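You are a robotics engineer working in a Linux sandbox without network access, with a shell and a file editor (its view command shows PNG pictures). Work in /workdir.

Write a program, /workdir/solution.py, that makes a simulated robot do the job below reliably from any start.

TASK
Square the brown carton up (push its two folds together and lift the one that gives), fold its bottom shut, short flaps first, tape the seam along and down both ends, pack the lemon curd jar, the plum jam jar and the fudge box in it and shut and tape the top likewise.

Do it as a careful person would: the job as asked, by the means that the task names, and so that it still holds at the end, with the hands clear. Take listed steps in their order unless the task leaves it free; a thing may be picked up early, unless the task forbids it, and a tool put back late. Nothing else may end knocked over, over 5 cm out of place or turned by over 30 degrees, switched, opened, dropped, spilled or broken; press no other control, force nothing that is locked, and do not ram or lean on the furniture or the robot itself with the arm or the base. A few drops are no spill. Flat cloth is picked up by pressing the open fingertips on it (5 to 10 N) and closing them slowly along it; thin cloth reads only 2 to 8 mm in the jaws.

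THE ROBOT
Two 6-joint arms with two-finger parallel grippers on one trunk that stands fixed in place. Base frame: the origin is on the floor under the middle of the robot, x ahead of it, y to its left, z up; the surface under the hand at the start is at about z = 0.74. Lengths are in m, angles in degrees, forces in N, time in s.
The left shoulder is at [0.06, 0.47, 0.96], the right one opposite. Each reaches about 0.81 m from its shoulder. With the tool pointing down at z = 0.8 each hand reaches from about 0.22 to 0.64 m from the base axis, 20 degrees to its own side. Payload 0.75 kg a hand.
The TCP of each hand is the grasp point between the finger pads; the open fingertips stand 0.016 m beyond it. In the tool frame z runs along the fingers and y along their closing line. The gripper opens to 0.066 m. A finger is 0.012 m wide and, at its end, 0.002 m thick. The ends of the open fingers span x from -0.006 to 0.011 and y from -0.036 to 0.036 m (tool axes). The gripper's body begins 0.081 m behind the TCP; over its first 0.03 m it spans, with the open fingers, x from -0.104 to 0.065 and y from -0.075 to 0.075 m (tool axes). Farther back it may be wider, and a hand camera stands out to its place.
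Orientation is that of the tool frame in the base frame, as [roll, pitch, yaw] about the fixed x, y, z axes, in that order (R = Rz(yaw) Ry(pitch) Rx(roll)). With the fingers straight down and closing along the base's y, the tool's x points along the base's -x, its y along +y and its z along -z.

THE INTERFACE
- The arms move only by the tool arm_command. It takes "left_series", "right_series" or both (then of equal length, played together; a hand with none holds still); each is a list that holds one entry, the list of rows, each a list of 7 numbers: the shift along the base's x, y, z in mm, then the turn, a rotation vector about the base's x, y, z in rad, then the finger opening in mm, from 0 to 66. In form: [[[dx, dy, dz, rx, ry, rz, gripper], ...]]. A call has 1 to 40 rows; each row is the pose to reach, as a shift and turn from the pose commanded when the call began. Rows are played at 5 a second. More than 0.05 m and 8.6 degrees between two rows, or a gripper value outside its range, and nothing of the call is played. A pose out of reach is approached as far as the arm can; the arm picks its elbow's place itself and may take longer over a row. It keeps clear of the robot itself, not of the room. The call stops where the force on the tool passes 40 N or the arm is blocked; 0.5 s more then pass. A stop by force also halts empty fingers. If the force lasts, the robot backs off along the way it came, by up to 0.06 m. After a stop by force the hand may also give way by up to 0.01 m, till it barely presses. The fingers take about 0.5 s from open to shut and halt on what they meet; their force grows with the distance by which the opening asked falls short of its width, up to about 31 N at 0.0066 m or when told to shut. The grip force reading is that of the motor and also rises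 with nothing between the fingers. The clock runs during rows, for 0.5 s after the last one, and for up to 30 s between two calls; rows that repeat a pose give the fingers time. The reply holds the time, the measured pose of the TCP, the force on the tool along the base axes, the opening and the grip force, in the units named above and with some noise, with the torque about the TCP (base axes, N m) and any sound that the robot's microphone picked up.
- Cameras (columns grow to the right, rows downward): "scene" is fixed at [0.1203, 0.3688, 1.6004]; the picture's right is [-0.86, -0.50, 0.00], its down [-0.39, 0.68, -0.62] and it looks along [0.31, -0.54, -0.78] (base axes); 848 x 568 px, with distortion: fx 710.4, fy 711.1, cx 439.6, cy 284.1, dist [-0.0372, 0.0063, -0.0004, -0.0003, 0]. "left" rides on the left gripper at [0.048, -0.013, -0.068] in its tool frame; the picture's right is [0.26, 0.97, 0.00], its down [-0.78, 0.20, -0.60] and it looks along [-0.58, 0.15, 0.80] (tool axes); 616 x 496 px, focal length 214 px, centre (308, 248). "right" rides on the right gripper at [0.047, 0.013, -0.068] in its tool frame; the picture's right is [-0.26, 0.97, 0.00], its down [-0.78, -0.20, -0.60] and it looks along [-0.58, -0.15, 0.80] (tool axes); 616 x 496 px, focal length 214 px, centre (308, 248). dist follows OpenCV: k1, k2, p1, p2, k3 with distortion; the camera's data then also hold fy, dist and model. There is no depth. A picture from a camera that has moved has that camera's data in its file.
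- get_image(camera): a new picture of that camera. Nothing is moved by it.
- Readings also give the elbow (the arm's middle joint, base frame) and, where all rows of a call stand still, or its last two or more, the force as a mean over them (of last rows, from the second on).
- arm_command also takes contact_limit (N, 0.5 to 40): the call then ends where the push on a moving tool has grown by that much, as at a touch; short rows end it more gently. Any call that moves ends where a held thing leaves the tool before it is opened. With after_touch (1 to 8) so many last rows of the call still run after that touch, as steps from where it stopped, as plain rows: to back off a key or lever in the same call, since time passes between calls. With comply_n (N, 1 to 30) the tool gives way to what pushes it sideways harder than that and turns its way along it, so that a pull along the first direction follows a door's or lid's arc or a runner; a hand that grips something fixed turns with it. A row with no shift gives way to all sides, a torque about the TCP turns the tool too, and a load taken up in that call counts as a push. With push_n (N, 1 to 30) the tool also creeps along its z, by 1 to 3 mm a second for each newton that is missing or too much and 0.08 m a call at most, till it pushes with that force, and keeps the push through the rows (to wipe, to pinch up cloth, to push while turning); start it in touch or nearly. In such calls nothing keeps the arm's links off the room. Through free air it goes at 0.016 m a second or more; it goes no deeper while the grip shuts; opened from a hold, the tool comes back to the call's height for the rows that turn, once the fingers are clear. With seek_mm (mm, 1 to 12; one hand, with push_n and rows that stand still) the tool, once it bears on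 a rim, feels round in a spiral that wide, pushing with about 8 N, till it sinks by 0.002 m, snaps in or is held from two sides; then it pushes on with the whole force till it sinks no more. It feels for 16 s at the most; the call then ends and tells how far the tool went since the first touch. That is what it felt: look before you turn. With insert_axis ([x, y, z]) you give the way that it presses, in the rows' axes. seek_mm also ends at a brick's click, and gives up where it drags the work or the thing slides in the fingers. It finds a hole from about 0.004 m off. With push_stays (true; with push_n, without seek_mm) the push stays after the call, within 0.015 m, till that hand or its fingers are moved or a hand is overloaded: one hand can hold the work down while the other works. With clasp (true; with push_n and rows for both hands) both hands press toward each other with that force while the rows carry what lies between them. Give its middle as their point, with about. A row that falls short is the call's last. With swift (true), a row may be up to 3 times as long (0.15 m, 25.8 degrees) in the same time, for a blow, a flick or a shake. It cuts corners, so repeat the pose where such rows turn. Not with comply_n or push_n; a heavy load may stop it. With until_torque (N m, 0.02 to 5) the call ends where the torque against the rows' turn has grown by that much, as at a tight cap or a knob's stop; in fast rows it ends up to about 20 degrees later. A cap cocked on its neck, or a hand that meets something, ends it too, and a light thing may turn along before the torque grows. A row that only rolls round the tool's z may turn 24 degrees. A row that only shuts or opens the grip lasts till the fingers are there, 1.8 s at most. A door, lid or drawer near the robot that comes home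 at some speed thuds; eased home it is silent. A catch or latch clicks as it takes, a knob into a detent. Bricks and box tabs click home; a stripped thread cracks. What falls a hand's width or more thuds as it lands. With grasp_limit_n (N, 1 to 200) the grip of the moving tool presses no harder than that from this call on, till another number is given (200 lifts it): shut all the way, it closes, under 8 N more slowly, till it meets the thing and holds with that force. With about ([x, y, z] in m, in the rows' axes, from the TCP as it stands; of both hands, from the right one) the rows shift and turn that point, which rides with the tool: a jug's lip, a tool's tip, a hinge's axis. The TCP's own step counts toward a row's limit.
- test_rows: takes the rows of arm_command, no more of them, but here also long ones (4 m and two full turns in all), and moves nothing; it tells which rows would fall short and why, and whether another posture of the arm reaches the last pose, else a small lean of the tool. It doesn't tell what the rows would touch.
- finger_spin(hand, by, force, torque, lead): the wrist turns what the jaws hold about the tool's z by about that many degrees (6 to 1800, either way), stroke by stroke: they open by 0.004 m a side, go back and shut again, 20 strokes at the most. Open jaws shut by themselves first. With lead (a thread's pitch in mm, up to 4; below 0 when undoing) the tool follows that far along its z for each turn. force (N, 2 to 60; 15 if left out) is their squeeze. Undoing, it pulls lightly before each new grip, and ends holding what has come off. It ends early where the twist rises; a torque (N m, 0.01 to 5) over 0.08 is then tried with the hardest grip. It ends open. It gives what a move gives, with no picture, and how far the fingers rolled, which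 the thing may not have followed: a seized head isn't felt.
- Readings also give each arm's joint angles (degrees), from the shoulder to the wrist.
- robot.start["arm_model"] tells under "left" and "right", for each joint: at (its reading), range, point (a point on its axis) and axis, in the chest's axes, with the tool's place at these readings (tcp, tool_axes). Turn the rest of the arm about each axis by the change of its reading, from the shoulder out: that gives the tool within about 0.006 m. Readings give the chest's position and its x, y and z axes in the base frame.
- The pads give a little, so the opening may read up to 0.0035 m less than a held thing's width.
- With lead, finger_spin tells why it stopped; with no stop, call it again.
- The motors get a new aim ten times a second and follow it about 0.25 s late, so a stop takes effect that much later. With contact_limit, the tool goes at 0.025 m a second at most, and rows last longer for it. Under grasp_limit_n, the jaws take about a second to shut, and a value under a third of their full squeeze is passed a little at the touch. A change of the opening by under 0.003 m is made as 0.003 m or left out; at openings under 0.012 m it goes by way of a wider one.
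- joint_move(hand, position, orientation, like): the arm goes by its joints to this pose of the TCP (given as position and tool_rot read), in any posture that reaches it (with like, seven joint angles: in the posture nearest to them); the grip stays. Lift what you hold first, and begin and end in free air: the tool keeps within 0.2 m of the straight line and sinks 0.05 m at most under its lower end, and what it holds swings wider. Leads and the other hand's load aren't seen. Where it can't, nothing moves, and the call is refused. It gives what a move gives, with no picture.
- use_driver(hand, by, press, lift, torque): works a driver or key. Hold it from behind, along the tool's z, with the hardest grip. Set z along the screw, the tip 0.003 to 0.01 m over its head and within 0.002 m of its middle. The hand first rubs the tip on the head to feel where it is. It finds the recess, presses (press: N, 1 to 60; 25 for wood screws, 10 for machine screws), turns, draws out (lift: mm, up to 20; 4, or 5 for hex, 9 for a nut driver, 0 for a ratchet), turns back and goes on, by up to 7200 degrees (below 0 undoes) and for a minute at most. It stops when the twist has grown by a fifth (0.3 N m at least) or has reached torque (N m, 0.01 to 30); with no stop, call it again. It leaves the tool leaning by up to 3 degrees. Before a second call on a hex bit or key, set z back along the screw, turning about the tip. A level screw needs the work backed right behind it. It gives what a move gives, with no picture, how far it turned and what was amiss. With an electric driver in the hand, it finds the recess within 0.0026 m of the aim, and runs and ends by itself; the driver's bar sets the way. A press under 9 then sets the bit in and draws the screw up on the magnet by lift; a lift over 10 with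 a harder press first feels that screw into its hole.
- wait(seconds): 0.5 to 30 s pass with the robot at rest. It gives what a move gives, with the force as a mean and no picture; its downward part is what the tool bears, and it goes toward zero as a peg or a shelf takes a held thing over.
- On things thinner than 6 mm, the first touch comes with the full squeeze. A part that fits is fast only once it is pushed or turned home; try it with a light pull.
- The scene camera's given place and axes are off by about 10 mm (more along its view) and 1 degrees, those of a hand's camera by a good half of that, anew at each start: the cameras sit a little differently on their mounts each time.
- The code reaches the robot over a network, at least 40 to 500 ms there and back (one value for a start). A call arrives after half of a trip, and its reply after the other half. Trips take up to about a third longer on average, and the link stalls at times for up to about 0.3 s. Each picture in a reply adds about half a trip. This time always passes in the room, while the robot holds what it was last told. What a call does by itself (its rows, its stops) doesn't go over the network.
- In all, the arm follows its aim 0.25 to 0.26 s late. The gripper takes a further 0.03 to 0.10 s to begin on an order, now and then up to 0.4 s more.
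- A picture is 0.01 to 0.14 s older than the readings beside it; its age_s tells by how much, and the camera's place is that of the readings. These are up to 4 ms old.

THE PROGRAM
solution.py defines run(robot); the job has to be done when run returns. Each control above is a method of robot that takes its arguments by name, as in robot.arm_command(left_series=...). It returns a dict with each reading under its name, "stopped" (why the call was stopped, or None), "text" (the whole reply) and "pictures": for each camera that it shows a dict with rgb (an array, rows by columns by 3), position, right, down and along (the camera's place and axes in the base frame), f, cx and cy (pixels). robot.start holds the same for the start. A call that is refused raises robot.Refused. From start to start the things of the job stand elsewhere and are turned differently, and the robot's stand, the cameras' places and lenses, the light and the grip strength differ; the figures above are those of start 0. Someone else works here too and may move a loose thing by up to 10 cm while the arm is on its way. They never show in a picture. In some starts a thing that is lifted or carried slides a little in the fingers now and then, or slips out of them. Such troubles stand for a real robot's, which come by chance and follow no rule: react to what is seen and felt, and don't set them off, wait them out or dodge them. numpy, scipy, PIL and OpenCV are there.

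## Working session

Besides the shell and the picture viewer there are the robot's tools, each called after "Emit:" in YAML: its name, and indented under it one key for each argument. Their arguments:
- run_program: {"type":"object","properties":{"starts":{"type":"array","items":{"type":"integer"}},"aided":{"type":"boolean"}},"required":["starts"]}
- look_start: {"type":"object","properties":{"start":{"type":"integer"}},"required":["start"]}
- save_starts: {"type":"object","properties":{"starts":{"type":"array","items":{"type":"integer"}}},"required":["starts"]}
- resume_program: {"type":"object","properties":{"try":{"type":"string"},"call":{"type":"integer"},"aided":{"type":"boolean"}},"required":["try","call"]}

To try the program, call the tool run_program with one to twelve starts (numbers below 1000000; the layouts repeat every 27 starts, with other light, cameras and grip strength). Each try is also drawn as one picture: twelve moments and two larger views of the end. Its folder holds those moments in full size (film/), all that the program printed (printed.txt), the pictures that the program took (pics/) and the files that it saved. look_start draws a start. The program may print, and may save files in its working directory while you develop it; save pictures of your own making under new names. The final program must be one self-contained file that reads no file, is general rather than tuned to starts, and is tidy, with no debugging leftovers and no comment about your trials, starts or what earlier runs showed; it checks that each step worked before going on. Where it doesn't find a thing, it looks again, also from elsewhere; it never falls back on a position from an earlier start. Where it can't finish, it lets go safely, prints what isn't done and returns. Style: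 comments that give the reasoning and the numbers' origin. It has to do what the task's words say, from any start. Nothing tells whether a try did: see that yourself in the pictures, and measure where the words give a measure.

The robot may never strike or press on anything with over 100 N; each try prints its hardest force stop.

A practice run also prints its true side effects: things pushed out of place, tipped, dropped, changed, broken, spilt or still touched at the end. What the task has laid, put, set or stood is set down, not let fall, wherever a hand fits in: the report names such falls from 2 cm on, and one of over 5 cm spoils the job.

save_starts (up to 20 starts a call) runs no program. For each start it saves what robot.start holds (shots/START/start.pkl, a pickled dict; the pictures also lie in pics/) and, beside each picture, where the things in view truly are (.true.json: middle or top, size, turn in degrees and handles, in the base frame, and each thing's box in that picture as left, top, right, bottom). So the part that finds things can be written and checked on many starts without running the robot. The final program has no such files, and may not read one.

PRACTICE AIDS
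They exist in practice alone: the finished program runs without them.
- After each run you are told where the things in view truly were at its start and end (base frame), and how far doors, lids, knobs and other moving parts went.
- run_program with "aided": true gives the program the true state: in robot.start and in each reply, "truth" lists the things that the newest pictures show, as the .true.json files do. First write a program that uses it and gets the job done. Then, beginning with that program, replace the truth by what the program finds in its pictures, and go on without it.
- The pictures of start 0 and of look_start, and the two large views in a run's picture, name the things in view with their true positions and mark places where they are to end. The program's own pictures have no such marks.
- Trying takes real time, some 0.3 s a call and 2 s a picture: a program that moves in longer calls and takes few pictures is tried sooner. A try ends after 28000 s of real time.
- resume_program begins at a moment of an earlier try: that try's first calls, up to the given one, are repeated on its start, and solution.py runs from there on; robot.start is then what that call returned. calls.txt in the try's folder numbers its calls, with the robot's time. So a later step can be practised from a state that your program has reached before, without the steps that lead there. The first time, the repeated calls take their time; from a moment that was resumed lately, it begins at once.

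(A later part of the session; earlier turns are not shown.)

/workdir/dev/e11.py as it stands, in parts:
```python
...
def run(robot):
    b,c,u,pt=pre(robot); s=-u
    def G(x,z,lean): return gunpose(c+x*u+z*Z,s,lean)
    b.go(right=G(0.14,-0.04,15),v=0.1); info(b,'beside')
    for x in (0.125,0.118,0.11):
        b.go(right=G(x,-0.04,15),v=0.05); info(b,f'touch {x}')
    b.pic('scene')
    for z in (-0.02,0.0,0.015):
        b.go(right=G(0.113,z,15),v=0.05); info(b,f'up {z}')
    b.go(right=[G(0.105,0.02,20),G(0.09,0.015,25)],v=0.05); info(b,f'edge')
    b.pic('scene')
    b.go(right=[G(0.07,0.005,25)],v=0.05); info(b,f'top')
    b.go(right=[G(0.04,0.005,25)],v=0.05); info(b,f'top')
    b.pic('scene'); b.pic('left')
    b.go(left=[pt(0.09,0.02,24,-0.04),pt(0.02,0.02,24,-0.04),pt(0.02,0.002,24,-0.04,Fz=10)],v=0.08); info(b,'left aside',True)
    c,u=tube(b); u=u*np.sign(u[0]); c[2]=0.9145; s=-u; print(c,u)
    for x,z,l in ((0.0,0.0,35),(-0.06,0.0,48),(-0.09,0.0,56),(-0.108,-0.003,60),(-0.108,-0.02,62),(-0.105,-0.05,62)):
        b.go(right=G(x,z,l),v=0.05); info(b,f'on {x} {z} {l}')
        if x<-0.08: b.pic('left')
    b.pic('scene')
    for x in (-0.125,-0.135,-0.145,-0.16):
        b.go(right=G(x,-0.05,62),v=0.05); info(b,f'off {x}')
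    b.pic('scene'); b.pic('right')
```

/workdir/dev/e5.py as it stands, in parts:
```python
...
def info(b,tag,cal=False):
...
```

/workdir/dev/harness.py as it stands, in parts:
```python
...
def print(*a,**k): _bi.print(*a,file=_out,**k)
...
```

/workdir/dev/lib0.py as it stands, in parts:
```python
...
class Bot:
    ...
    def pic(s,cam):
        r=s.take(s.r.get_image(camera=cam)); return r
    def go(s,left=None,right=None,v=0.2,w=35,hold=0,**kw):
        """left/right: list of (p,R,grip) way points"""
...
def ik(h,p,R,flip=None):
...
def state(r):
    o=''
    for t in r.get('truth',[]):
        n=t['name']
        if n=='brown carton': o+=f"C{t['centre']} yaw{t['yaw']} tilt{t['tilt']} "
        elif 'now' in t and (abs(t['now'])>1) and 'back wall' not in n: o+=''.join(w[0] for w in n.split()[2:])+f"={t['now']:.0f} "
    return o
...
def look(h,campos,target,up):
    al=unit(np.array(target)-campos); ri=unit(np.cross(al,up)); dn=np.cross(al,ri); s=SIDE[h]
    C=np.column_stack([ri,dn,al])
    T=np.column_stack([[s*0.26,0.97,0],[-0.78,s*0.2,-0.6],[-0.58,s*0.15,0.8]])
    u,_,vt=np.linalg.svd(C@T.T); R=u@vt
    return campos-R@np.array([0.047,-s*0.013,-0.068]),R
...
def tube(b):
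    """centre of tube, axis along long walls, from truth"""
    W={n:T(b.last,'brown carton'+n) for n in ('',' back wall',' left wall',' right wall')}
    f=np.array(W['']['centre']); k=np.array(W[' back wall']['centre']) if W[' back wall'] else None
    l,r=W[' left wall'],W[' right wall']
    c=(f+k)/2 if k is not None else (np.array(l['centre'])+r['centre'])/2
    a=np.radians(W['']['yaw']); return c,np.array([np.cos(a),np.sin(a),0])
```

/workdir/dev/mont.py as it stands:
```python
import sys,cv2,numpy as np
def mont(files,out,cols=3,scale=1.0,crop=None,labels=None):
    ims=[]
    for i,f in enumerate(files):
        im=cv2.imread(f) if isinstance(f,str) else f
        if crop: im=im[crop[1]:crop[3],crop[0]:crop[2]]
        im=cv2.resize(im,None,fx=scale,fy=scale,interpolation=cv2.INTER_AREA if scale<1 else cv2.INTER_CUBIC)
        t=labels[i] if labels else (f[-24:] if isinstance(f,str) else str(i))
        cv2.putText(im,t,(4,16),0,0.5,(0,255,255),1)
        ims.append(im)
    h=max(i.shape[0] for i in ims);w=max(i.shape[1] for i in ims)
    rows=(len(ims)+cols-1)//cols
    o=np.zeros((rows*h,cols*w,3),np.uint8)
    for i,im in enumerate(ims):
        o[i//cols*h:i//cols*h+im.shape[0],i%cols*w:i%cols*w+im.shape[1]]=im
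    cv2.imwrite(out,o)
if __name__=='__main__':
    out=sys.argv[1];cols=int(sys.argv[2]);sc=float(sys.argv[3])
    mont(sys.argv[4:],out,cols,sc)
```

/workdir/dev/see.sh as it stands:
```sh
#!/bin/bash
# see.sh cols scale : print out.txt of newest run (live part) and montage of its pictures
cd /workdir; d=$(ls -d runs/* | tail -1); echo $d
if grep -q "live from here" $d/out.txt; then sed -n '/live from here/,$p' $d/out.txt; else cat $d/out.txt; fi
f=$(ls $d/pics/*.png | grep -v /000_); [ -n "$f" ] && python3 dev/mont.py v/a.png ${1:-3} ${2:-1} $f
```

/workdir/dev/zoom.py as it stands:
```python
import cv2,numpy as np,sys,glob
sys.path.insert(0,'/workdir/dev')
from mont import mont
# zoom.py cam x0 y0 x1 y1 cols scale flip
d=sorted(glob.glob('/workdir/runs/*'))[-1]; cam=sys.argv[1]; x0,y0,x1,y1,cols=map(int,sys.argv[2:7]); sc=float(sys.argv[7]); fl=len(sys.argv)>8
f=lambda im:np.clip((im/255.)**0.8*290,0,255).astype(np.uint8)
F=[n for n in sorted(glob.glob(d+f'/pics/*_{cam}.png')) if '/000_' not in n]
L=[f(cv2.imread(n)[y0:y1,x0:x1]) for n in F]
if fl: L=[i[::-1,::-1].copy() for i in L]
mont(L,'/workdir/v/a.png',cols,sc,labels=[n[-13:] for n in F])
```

View /workdir/v/a.png

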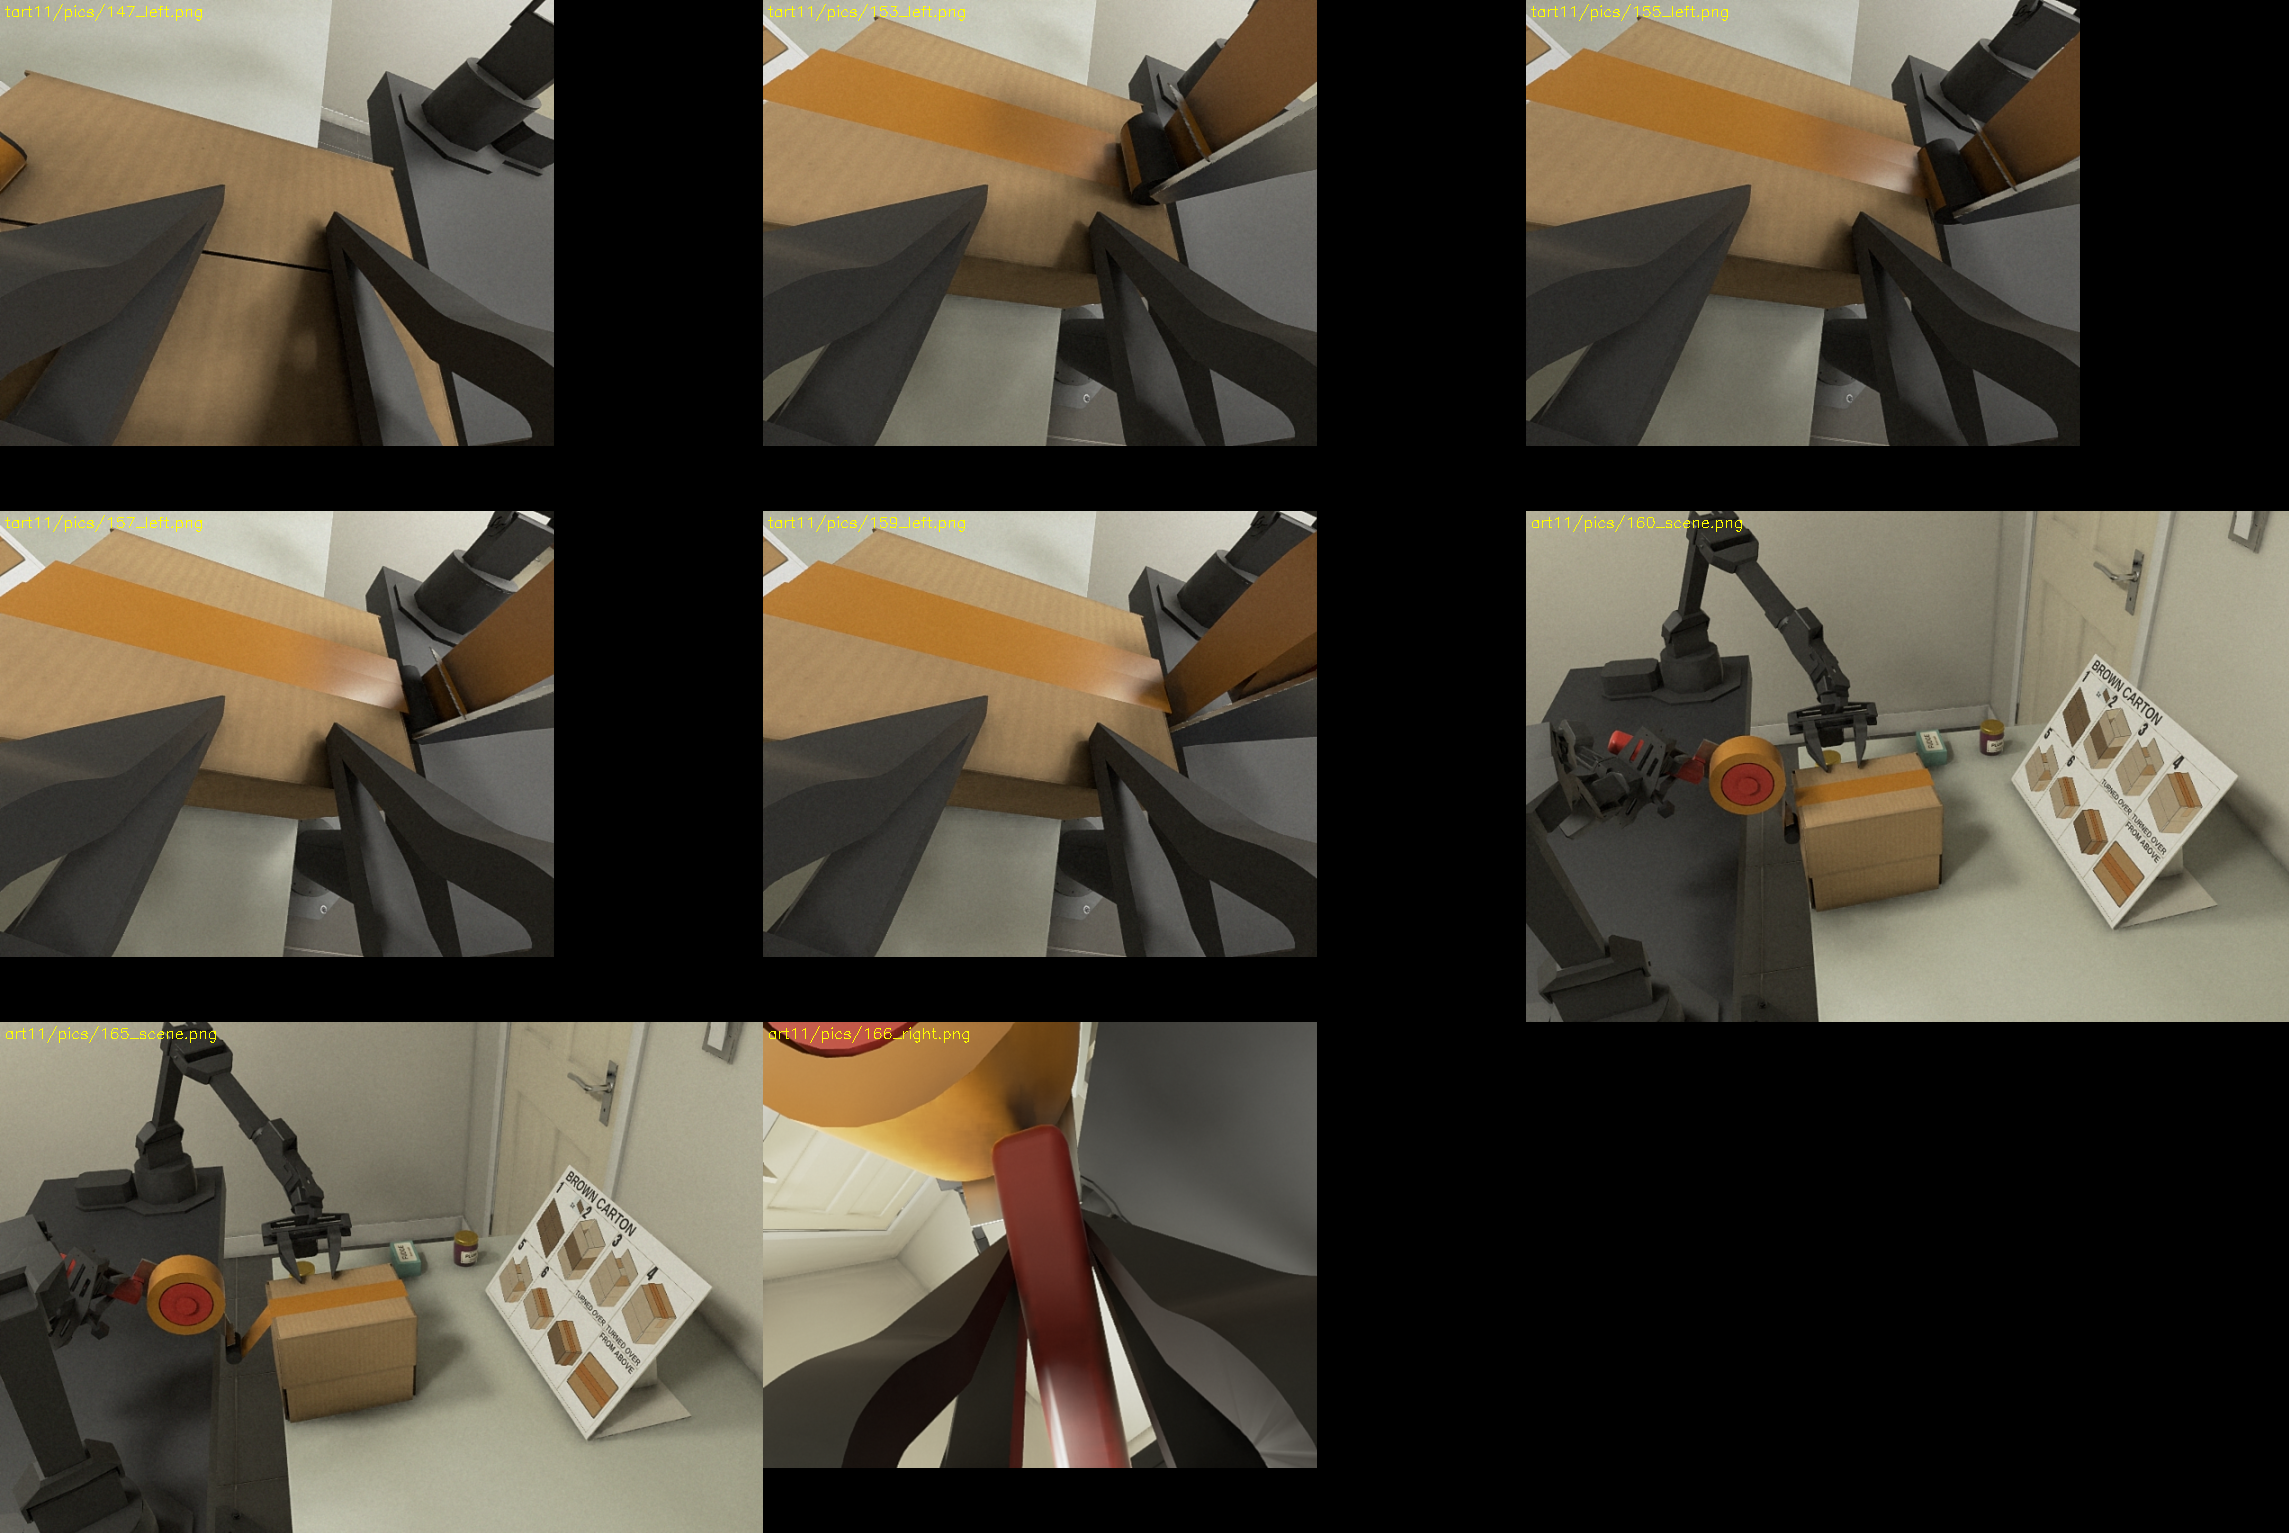

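```bash
cd /workdir; python3 - <<'E'
s=open('dev/e11.py').read()
i=s.index("    for x,z,l in ((0.0,0.0,35)")
s=s[:i]+'''    for x,z,l in ((0.0,0.0,35),(-0.06,0.0,48),(-0.09,0.0,56),(-0.108,-0.003,60)):
        b.go(right=G(x,z,l),v=0.05); info(b,f'on {x} {z} {l}')
        if x<-0.08: b.pic('left')
    for x,z,l in ((-0.1,-0.02,62),(-0.09,-0.025,62),(-0.085,-0.035,62),(-0.085,-0.05,62),(-0.085,-0.06,62)):
        b.go(right=G(x,z,l),v=0.05); info(b,f'on {x} {z} {l}')
    b.pic('scene')
    for x in (-0.125,-0.145,-0.16,-0.175,-0.19,-0.205):
        b.go(right=G(x,-0.06,62),v=0.05); info(b,f'off {x}')
        if x in(-0.145,-0.175,-0.205): b.pic('scene')
'''
open('dev/e11.py','w').write(s)
E
bash dev/mk.sh "dev/lib0.py dev/e3.py dev/e6.py dev/e7.py dev/e8.py dev/e5.py dev/e11.py" 042_start11 116
```

```text
(no output)
```

Emit:
resume_program:
  try: "042_start11"
  call: 116
  aided: true

```text
start 11: the program ran to its end; ended at 198 s after 15 calls; force stops 0; side effects: gift carton back bottom is still touched; gift gun is still touched; picture: runs/043_start11/film.png
truly, at the start (base frame, m): brown carton middle [0.494, -0.057, 0.742], turned -88.0 degrees; lemon curd jar middle [0.336, 0.157, 0.772], turned 67.0 degrees; brown carton inside top [0.452, -0.058, 0.818], turned -88.0 degrees; plum jam jar middle [0.69, 0.217, 0.772], turned 40.0 degrees; fudge box middle [0.558, 0.223, 0.757], turned 90.0 degrees; brown carton left bottom flap middle [0.411, -0.029, 0.748], turned to 0.0 degrees (shut 90.0, open 0.0); brown carton front bottom flap middle [0.408, -0.06, 0.742], turned to 0.0 degrees (shut 90.0, open 0.0); brown carton back bottom flap middle [0.413, -0.209, 0.751], turned to 0.0 degrees (shut 90.0, open 0.0); brown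 carton left wall middle [0.493, -0.027, 0.748], turned to 2.0 degrees (shut 90.0, open 0.0); brown carton right bottom flap middle [0.418, -0.239, 0.744], turned to -0.0 degrees (shut 90.0, open 0.0); brown carton back wall middle [0.499, -0.207, 0.751], turned to 178.0 degrees (shut 90.0, open 0.0); brown carton left top flap middle [0.576, -0.024, 0.748], turned to 0.0 degrees (shut 90.0, open 0.0); brown carton right wall middle [0.5, -0.237, 0.744], turned to 2.0 degrees (shut 90.0, open 0.0); brown carton front top flap middle [0.581, -0.054, 0.742], turned to 0.0 degrees (shut 90.0, open 0.0); brown carton back top flap middle [0.586, -0.204, 0.751], turned to 0.0 degrees (shut 90.0, open 0.0)
truly, at the end (base frame, m): brown carton middle [0.425, -0.186, 0.864], turned 8.0 degrees; lemon curd jar middle [0.336, 0.157, 0.772], turned 67.0 degrees; brown carton inside top [0.414, -0.11, 0.906], turned 8.0 degrees; plum jam jar middle [0.69, 0.217, 0.772], turned 40.0 degrees; fudge box middle [0.558, 0.223, 0.757], turned 90.0 degrees; brown carton back bottom flap middle [0.41, -0.071, 0.912], turned to 90.6 degrees (shut 90.0, open 0.0); brown carton left bottom flap middle [0.346, -0.119, 0.905], turned to 95.1 degrees (shut 90.0, open 0.0); brown carton back wall middle [0.404, -0.033, 0.864], turned to 90.6 degrees (shut 90.0, open 0.0); red tape gun middle [0.078, -0.145, 0.969], turned 2.0 degrees; brown carton left wall middle [0.309, -0.124, 0.864], turned to 89.4 degrees (shut 90.0, open 0.0); brown carton front bottom flap middle [0.419, -0.148, 0.912], turned to 90.6 degrees (shut 90.0, open 0.0); brown carton right bottom flap middle [0.483, -0.1, 0.904], turned to 95.7 degrees (shut 90.0, open 0.0); brown carton back top flap middle [0.404, -0.033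, 0.778], turned to -0.5 degrees (shut 90.0, open 0.0); brown carton left top flap middle [0.309, -0.124, 0.781], turned to -0.0 degrees (shut 90.0, open 0.0); brown carton right wall middle [0.52, -0.094, 0.864], turned to 89.4 degrees (shut 90.0, open 0.0); brown carton front top flap middle [0.424, -0.184, 0.778], turned to 2.1 degrees (shut 90.0, open 0.0)
truly, parts that move: brown carton left bottom flap turns from 90 (shut) to 0 (open) degrees: 0 at the start, 0 to 97.6 on the way, 95.1 at the end; brown carton front bottom flap turns from 90 (shut) to 0 (open) degrees: 0 at the start, 0 to 90.8 on the way, 90.6 at the end; brown carton back bottom flap turns from 90 (shut) to 0 (open) degrees: 0 at the start, 0 to 90.6 on the way, 90.6 at the end; brown carton left wall turns from 90 (shut) to 0 (open) degrees: 2 at the start, 2 to 89.4 on the way, 89.4 at the end; brown carton right bottom flap turns from 90 (shut) to 0 (open) degrees: -0 at the start, -0 to 95.8 on the way, 95.7 at the end; brown carton back wall turns from 90 (shut) to 0 (open) degrees: 178 at the start, 90.6 to 178 on the way, 90.6 at the end; brown carton left top flap turns from 90 (shut) to 0 (open) degrees: 0 at the start, 0 to 0 on the way, -0 at the end; brown carton right wall turns from 90 (shut) to 0 (open) degrees: 2 at the start, 2 to 89.4 on the way, 89.4 at the end
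```

```bash
cd /workdir; bash dev/see.sh 3 0.9 | cut -c1-330; python3 dev/zoom.py scene 100 200 500 480 2 1.5
```

```text
runs/043_start11
======== live from here
[117] on -0.1 -0.02 62 t=186.8 e=[-10.   5.  11.] er=[0. 0. 4.] F=[-7.  1.  6.] M=[-0.22, 0.1, -0.03] w=21.8 Lz=0.9191 LF=[-1. -0. 13.] roller est [ 270. -107.  904.] true [ 260. -114.  906.] slip [ 3. -3. -4.] C[0.387, -0.19, 0.864] yaw5.0 tilt90 bbf=91 lbf=96 fbf=91 rbf=96 lw=89 rw=89  heard: rip
[118] on -0.09 -0.025 62 t=187.8 e=[-10.   4.  12.] er=[ 0. -1.  4.] F=[-8.  0.  6.] M=[0.02, -0.25, -0.3] w=21.8 Lz=0.9191 LF=[-1.  2. 13.] roller est [ 282. -106.  904.] true [ 272. -115.  904.] slip [ 2. -3. -4.] C[0.401, -0.188, 0.864] yaw6.0 tilt90 bbf=91 lbf=96 fbf=91 lw=89 rbf=96 rw=89 
[119] on -0.085 -0.035 62 t=188.8 e=[-11.   5.  14.] er=[-0. -3.  5.] F=[-10.  -1.   7.] M=[0.13, -0.62, -0.26] w=21.8 Lz=0.9191 LF=[-1.  1. 13.] roller est [ 291. -104.  901.] true [ 283. -113.  905.] slip [ 3. -4. -2.] C[0.412, -0.185, 0.864] yaw7.0 tilt90 bbf=91 lbf=96 lw=89 fbf=91 rbf=96 btf=2 rw=89 
[120] on -0.085 -0.05 62 t=189.8 e=[-12.   7.  17.] er=[-1. -4.  5.] F=[-8.  0. 11.] M=[0.08, -0.68, 0.04] w=22.4 Lz=0.919 LF=[-2.  0. 13.] roller est [ 291. -100.  891.] true [ 287. -112.  902.] slip [ 2. -5. -0.] C[0.419, -0.183, 0.864] yaw8.0 tilt90 bbf=91 lbf=96 lw=89 fbf=91 rbf=96 btf=2 rw=89 
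[121] on -0.085 -0.06 62 t=190.7 e=[-12.   7.  17.] er=[-1. -4.  6.] F=[-8. -0. 10.] M=[0.06, -0.8, 0.02] w=23.1 Lz=0.919 LF=[-1.  0. 13.] roller est [ 292. -100.  883.] true [ 293. -113.  903.] slip [ 2. -5.  3.] C[0.424, -0.182, 0.864] yaw8.0 tilt90 bbf=91 lbf=96 lw=89 fbf=91 rbf=96 btf=2 rw=89 
[123] off -0.125 t=192.2 e=[ 4. -3.  1.] er=[-0.  2.  1.] F=[ 2. -3. -2.] M=[-0.05, 0.42, 0.14] w=22.0 Lz=0.9193 LF=[-0.  1. 13.] roller est [ 256. -127.  849.] true [ 239. -135.  846.] slip [ 3. -4. -6.] C[0.425, -0.186, 0.864] yaw8.0 tilt90 bbf=91 lbf=96 lw=89 fbf=91 rbf=96 rw=89 ftf=2 
[124] off -0.145 t=193.2 e=[ 5. -4. -2.] er=[-1.  2.  1.] F=[ 2. -4. -5.] M=[-0.02, 0.38, 0.21] w=22.0 Lz=0.9193 LF=[-0.  1. 13.] roller est [ 238. -131.  847.] true [ 222. -137.  844.] slip [ 2. -3. -6.] C[0.425, -0.186, 0.864] yaw8.0 tilt90 bbf=91 lbf=96 lw=89 fbf=91 rbf=96 rw=89 ftf=2  heard: snap
[126] off -0.16 t=194.4 e=[ 6. -4. -1.] er=[-1.  2.  1.] F=[ 4. -5. -4.] M=[-0.06, 0.45, 0.25] w=22.0 Lz=0.9193 LF=[-1.  2. 13.] roller est [ 224. -132.  848.] true [ 208. -139.  846.] slip [ 3. -3. -6.] C[0.425, -0.186, 0.864] yaw8.0 tilt90 bbf=91 lbf=95 lw=89 fbf=91 rbf=96 rw=89 ftf=2 
[127] off -0.175 t=195.3 e=[ 6. -4. -1.] er=[-1.  2.  1.] F=[ 4. -5. -5.] M=[-0.03, 0.42, 0.2] w=22.0 Lz=0.9193 LF=[-0.  1. 13.] roller est [ 209. -132.  848.] true [ 191. -140.  845.] slip [ 3. -3. -6.] C[0.425, -0.186, 0.864] yaw8.0 tilt90 bbf=91 lbf=95 lw=89 fbf=91 rbf=96 rw=89 ftf=2 
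[129] off -0.19 t=196.5 e=[ 6. -4. -1.] er=[-1.  2.  1.] F=[ 4. -4. -3.] M=[-0.03, 0.39, 0.23] w=22.0 Lz=0.9193 LF=[-0.  2. 13.] roller est [ 195. -134.  849.] true [ 178. -142.  846.] slip [ 3. -3. -6.] C[0.425, -0.186, 0.864] yaw8.0 tilt90 bbf=91 lbf=95 lw=89 fbf=91 rbf=96 rw=89 ftf=2 
[130] off -0.205 t=197.5 e=[ 7. -3. -1.] er=[-1.  1.  1.] F=[ 4. -4. -5.] M=[0.03, 0.43, 0.21] w=22.0 Lz=0.9193 LF=[-0.  1. 13.] roller est [ 181. -135.  849.] true [ 164. -143.  846.] slip [ 3. -3. -6.] C[0.425, -0.186, 0.864] yaw8.0 tilt90 bbf=91 lbf=95 lw=89 fbf=91 rbf=96 rw=89 ftf=2 
```

View /workdir/v/a.png

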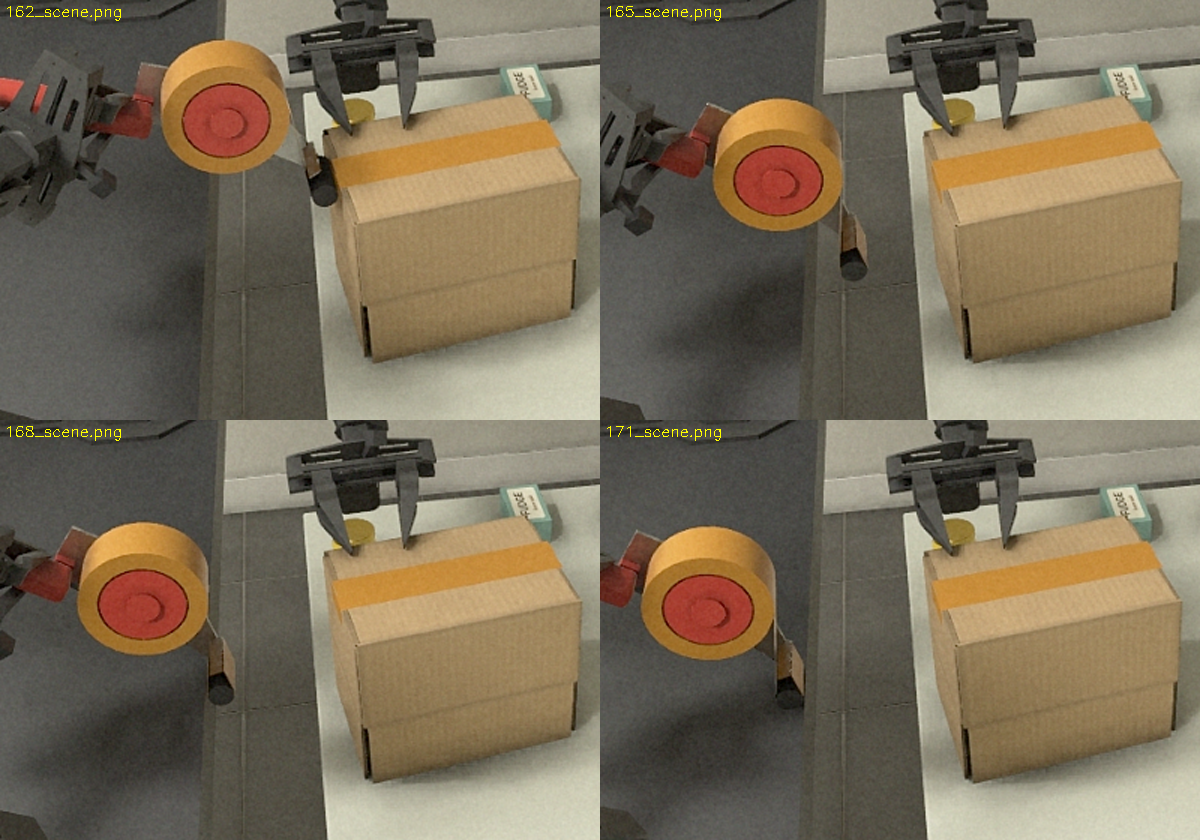

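```bash
cd /workdir; python3 - <<'E'
import cv2,sys,glob,numpy as np
sys.path.insert(0,'dev')
from mont import mont
F=sorted(glob.glob('runs/041*/pics/*_scene.png'))[1:]
mont([np.clip((cv2.imread(f)[210:410,190:390]/255.)**0.7*290,0,255).astype(np.uint8) for f in F],'v/a.png',4,2.2,labels=['52','44','36','28'])
E
```

```text
(no output)
```

View /workdir/v/a.png

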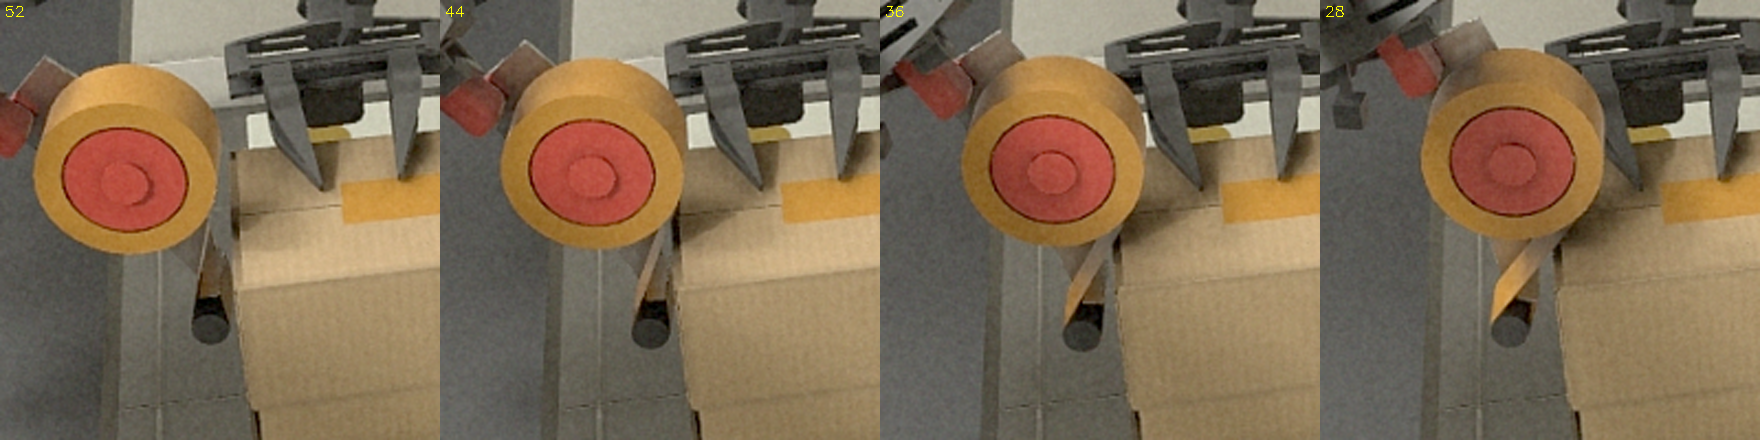

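```bash
cd /workdir; python3 - <<'E'
s=open('dev/e11.py').read()
i=s.index("    for x,z,l in ((0.0,0.0,35)")
s=s[:i]+'''    for x,z,l in ((0.0,0.0,35),(-0.06,0.0,48),(-0.09,0.0,56),(-0.108,-0.003,60),(-0.108,-0.02,62),(-0.105,-0.05,62)):
        b.go(right=G(x,z,l),v=0.05); info(b,f'on {x} {z} {l}')
        if x<-0.08: b.pic('left')
    b.pic('scene')
    for x,z,l in ((-0.11,-0.03,50),(-0.10,-0.03,48),(-0.092,-0.03,48),(-0.092,-0.045,48),(-0.092,-0.06,48),(-0.092,-0.075,48),(-0.092,-0.075,40),(-0.092,-0.07,32),(-0.092,-0.07,24),(-0.14,-0.05,40),(-0.2,-0.0,40)):
        b.go(right=G(x,z,l),v=0.05); info(b,f'on {x} {z} {l}')
        if z<-0.065 or x<-0.12: b.pic('scene')
'''
open('dev/e11.py','w').write(s)
s=open('dev/lib0.py').read()
s=s.replace("""elif 'now' in t and (abs(t['now'])>1) and 'back wall' not in n:""","""elif VERB and 'now' in t and (abs(t['now'])>1) and 'back wall' not in n:""").replace("LOG=[]","LOG=[]; VERB=False")
open('dev/lib0.py','w').write(s)
E
bash dev/mk.sh "dev/lib0.py dev/e3.py dev/e6.py dev/e7.py dev/e8.py dev/e5.py dev/e11.py" 042_start11 120
```

```text
(no output)
```

Emit:
resume_program:
  try: "042_start11"
  call: 120
  aided: true

```text
start 11: the program ran to its end; ended at 202 s after 18 calls; force stops 0; side effects: gift carton back bottom is still touched; gift gun is still touched; picture: runs/044_start11/film.png
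truly, at the start (base frame, m): brown carton middle [0.494, -0.057, 0.742], turned -88.0 degrees; lemon curd jar middle [0.336, 0.157, 0.772], turned 67.0 degrees; brown carton inside top [0.452, -0.058, 0.818], turned -88.0 degrees; plum jam jar middle [0.69, 0.217, 0.772], turned 40.0 degrees; fudge box middle [0.558, 0.223, 0.757], turned 90.0 degrees; brown carton left bottom flap middle [0.411, -0.029, 0.748], turned to 0.0 degrees (shut 90.0, open 0.0); brown carton front bottom flap middle [0.408, -0.06, 0.742], turned to 0.0 degrees (shut 90.0, open 0.0); brown carton back bottom flap middle [0.413, -0.209, 0.751], turned to 0.0 degrees (shut 90.0, open 0.0); brown carton left wall middle [0.493, -0.027, 0.748], turned to 2.0 degrees (shut 90.0, open 0.0); brown carton right bottom flap middle [0.418, -0.239, 0.744], turned to -0.0 degrees (shut 90.0, open 0.0); brown carton back wall middle [0.499, -0.207, 0.751], turned to 178.0 degrees (shut 90.0, open 0.0); brown carton left top flap middle [0.576, -0.024, 0.748], turned to 0.0 degrees (shut 90.0, open 0.0); brown carton right wall middle [0.5, -0.237, 0.744], turned to 2.0 degrees (shut 90.0, open 0.0); brown carton front top flap middle [0.581, -0.054, 0.742], turned to 0.0 degrees (shut 90.0, open 0.0); brown carton back top flap middle [0.586, -0.204, 0.751], turned to 0.0 degrees (shut 90.0, open 0.0)
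truly, at the end (base frame, m): brown carton middle [0.411, -0.187, 0.864], turned 8.0 degrees; lemon curd jar middle [0.336, 0.157, 0.772], turned 67.0 degrees; brown carton inside top [0.401, -0.111, 0.906], turned 8.0 degrees; plum jam jar middle [0.69, 0.217, 0.772], turned 40.0 degrees; fudge box middle [0.558, 0.223, 0.757], turned 90.0 degrees; brown carton back bottom flap middle [0.397, -0.073, 0.912], turned to 90.6 degrees (shut 90.0, open 0.0); brown carton back wall middle [0.391, -0.035, 0.864], turned to 90.6 degrees (shut 90.0, open 0.0); brown carton left bottom flap middle [0.333, -0.121, 0.905], turned to 95.1 degrees (shut 90.0, open 0.0); red tape gun middle [0.177, -0.14, 1.019], turned -5.0 degrees; brown carton left wall middle [0.295, -0.126, 0.864], turned to 89.4 degrees (shut 90.0, open 0.0); brown carton front bottom flap middle [0.406, -0.15, 0.912], turned to 90.5 degrees (shut 90.0, open 0.0); brown carton right bottom flap middle [0.469, -0.102, 0.904], turned to 95.7 degrees (shut 90.0, open 0.0); brown carton back top flap middle [0.391, -0.036, 0.778], turned to 0.8 degrees (shut 90.0, open 0.0); brown carton left top flap middle [0.295, -0.126, 0.781], turned to -0.0 degrees (shut 90.0, open 0.0); brown carton right wall middle [0.507, -0.096, 0.864], turned to 89.4 degrees (shut 90.0, open 0.0); brown carton front top flap middle [0.411, -0.187, 0.778], turned to 0.4 degrees (shut 90.0, open 0.0)
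truly, parts that move: brown carton left bottom flap turns from 90 (shut) to 0 (open) degrees: 0 at the start, 0 to 96.9 on the way, 95.1 at the end; brown carton front bottom flap turns from 90 (shut) to 0 (open) degrees: 0 at the start, 0 to 90.7 on the way, 90.5 at the end; brown carton back bottom flap turns from 90 (shut) to 0 (open) degrees: 0 at the start, 0 to 90.6 on the way, 90.6 at the end; brown carton left wall turns from 90 (shut) to 0 (open) degrees: 2 at the start, 2 to 89.4 on the way, 89.4 at the end; brown carton right bottom flap turns from 90 (shut) to 0 (open) degrees: -0 at the start, -0 to 95.7 on the way, 95.7 at the end; brown carton back wall turns from 90 (shut) to 0 (open) degrees: 178 at the start, 90.6 to 178 on the way, 90.6 at the end; brown carton left top flap turns from 90 (shut) to 0 (open) degrees: 0 at the start, 0 to 0 on the way, -0 at the end; brown carton right wall turns from 90 (shut) to 0 (open) degrees: 2 at the start, 2 to 89.4 on the way, 89.4 at the end
```

```bash
cd /workdir; bash dev/see.sh 3 0.9 | cut -c1-330; python3 dev/zoom.py scene 170 210 400 430 3 1.8
```

```text
runs/044_start11
======== live from here
[122] on -0.11 -0.03 50 t=190.7 e=[  2.  -3. -10.] er=[-2.  2.  1.] F=[-1.  1. -8.] M=[-0.01, 0.16, -0.12] w=21.8 Lz=0.9192 LF=[-0.  2. 13.] roller est [ 268. -130.  870.] true [ 262. -143.  872.] slip [ 1. -4. -4.] C[0.388, -0.189, 0.864] yaw5.0 tilt90 
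[123] on -0.1 -0.03 48 t=191.7 e=[-2. -1. -9.] er=[-1.  3.  0.] F=[-3. -1. -6.] M=[-0.09, 0.51, -0.17] w=21.8 Lz=0.9192 LF=[-1.  0. 13.] roller est [ 270. -126.  868.] true [ 260. -141.  867.] slip [ 2. -5. -4.] C[0.388, -0.189, 0.864] yaw5.0 tilt90  heard: snap
[124] on -0.092 -0.03 48 t=192.6 e=[-6. -1. -7.] er=[0. 5. 0.] F=[-6. -4. -4.] M=[-0.16, 0.7, -0.12] w=21.8 Lz=0.9192 LF=[ 0.  2. 12.] roller est [ 271. -123.  868.] true [ 259. -139.  867.] slip [ 2. -5. -5.] C[0.388, -0.189, 0.864] yaw5.0 tilt90 
[125] on -0.092 -0.045 48 t=193.6 e=[-4.  2.  4.] er=[1. 4. 1.] F=[-4. -0.  0.] M=[-0.13, 0.75, -0.25] w=22.2 Lz=0.9192 LF=[-1.  1. 12.] roller est [ 275. -115.  866.] true [ 258. -136.  862.] slip [ 2. -6. -7.] C[0.388, -0.189, 0.864] yaw5.0 tilt90 
[126] on -0.092 -0.06 48 t=194.6 e=[-6.  3.  5.] er=[1. 3. 1.] F=[-7.  0.  1.] M=[-0.03, 0.58, -0.19] w=22.2 Lz=0.9192 LF=[-0.  1. 13.] roller est [ 275. -113.  853.] true [ 257. -134.  849.] slip [ 2. -7. -7.] C[0.388, -0.189, 0.864] yaw5.0 tilt90 
[127] on -0.092 -0.075 48 t=195.6 e=[-8.  3.  5.] er=[1. 3. 2.] F=[-4. -0.  2.] M=[-0.07, 0.63, 0.1] w=22.2 Lz=0.9192 LF=[-0.  0. 12.] roller est [ 273. -112.  839.] true [ 255. -132.  835.] slip [ 3. -6. -7.] C[0.392, -0.189, 0.864] yaw5.0 tilt90 
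[129] on -0.092 -0.075 40 t=197.0 e=[-14.  -0.  -8.] er=[-0. -0.  2.] F=[-6. -3. -2.] M=[-0.04, 0.27, -0.11] w=22.0 Lz=0.9192 LF=[ 0. -0. 14.] roller est [ 277. -119.  832.] true [ 260. -139.  828.] slip [ 1. -6. -7.] C[0.411, -0.187, 0.864] yaw8.0 tilt90 
[131] on -0.092 -0.07 32 t=197.9 e=[-39.  -2. -24.] er=[ 1. -7.  2.] F=[-6. -5. -2.] M=[0.0, 0.42, -0.02] w=22.0 Lz=0.9192 LF=[-1.  1. 15.] roller est [ 275. -118.  832.] true [ 258. -139.  828.] slip [ 1. -6. -7.] C[0.411, -0.187, 0.864] yaw8.0 tilt90 
[133] on -0.092 -0.07 24 t=198.8 e=[-65.  -4. -32.] er=[  2. -15.   2.] F=[-7. -4. -0.] M=[-0.09, 0.28, -0.09] w=22.0 Lz=0.9192 LF=[ 0.  2. 14.] roller est [ 275. -118.  832.] true [ 257. -139.  828.] slip [ 1. -6. -7.] C[0.411, -0.187, 0.864] yaw8.0 tilt90 
[135] on -0.14 -0.05 40 t=199.8 e=[ 36.   5. -31.] er=[0. 1. 1.] F=[-3. -5. -4.] M=[0.21, 0.56, 0.18] w=22.0 Lz=0.9192 LF=[-0.  1. 13.] roller est [ 275. -119.  832.] true [ 256. -140.  827.] slip [ 1. -6. -7.] C[0.411, -0.187, 0.864] yaw8.0 tilt90 
[137] on -0.2 -0.0 40 t=202.1 e=[ 45.   2. -39.] er=[-1. -0.  0.] F=[ 3.  0. -7.] M=[0.12, 0.38, 0.1] w=22.0 Lz=0.9193 LF=[-1.  0. 13.] roller est [ 228. -134.  876.] true [ 215. -150.  875.] slip [ 2. -5. -6.] C[0.411, -0.187, 0.864] yaw8.0 tilt90 
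```

View /workdir/v/a.png

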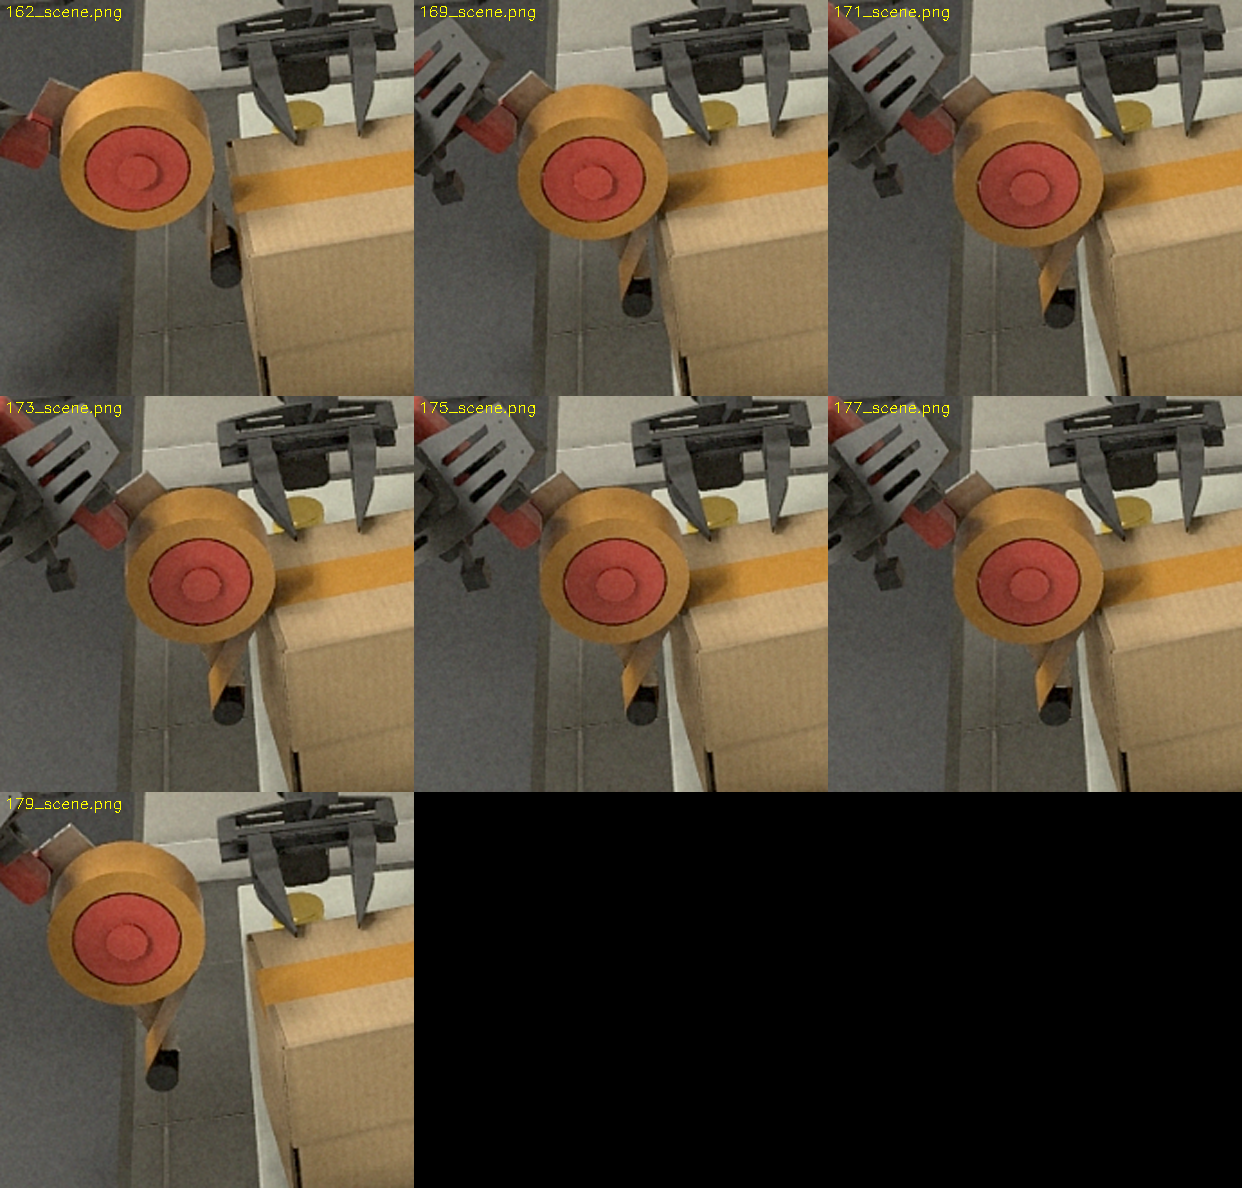

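```bash
cd /workdir; cat >> dev/e11.py <<'E'
    ends(b)
def ends(b):
    p,R=b.cmd['right']; b.go(right=(p+[0.0,-0.16,0.1],R)); info(b,'away')
    p,R=b.cmd['left']; b.go(left=[(p+0.04*Z,R),(p+[0,0.08,0.12],R)])
    c,u=tube(b); u=u*np.sign(u[0]); c[2]=0.89; n=np.cross(Z,u)
    for e in (-1,1):
        L=look('left',c+e*0.18*u+0.10*n+0.09*Z,c+e*0.107*u,Z); print(ik('left',*L,False))
        b.go(left=(L[0]+0.07*Z,L[1])); b.go(left=L); b.pic('left'); b.go(left=(L[0]+0.07*Z,L[1]))
E
bash dev/mk.sh "dev/lib0.py dev/e3.py dev/e6.py dev/e7.py dev/e8.py dev/e5.py dev/e11.py" 044_start11 138
python3 - <<'E'
import pickle
L=[]
f=open('/workdir/runs/044_start11/rec.pkl','rb')
while True:
    try: L.append(pickle.load(f))
    except EOFError: break
for i in (127,129,131,133,135,137):
    r=L[i][2]; print(i,r['right_joint angles'],r['right_position'],r['left_position'])
print(L[131][2]['text'])
E
```

```text
127 [81.0, -24.9, 0.0, 146.7, -110.8, 12.7, 71.3] [0.156, -0.1243, 1.0098] [0.3504, -0.0467, 0.9192]
129 [73.4, -24.9, 0.0, 143.9, -72.2, 3.4, 32.5] [0.1743, -0.1253, 1.0125] [0.3504, -0.0468, 0.9192]
131 [72.9, -24.9, 0.0, 143.5, -61.2, 3.1, 22.1] [0.1755, -0.1251, 1.0139] [0.3504, -0.0468, 0.9192]
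133 [72.6, -25.0, 0.0, 143.3, -52.1, 2.8, 13.0] [0.1766, -0.1248, 1.0147] [0.3503, -0.0468, 0.9192]
135 [72.7, -25.0, 0.0, 143.2, -51.2, 3.3, 12.5] [0.1767, -0.1248, 1.0149] [0.3503, -0.0468, 0.9192]
137 [89.6, -32.0, 0.0, 138.5, -49.6, 24.7, 16.6] [0.1262, -0.1328, 1.0567] [0.3503, -0.0469, 0.9193]
time: 197.9
left_position: [0.3504, -0.0468, 0.9192]
left_tool_rot: [-179.9, -62.9, -86.0]
left_wrist_force: [-1.1, 1.0, 14.7]
left_moment: [-0.17, -0.04, -0.06]
left_gripper_width: 0.0504
left_finger_force: 0.0
left_joint angles: [50.7, 29.5, 0.0, 97.7, 98.7, 31.3, 62.0]
left_elbow: [0.1872, 0.315, 1.1919]
right_position: [0.1755, -0.1251, 1.0139]
right_tool_rot: [-131.6, 41.2, -50.4]
right_wrist_force: [-5.9, -5.1, -2.0]
right_moment: [0.0, 0.42, -0.02]
right_gripper_width: 0.022
right_finger_force: 32.6
right_joint angles: [72.9, -24.9, 0.0, 143.5, -61.2, 3.1, 22.1]
right_elbow: [0.0391, -0.5392, 1.257]
right hand out of reach, approached as far as the arm can: row 1 (row 1: the arm can't take that pose from this posture; short by 0.006 m and 2.0 degrees)
right joints allow a turn about the tool's z of: [190.0, -200.0]
chest position: [-0.0003, -0.0001, 0.9602]
chest axes: [[1.0, 0.0, 0.0003], [0.0, 1.0, 0.0], [-0.0003, 0.0, 1.0]]
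stops so far: 1, the hardest at 40 N
```

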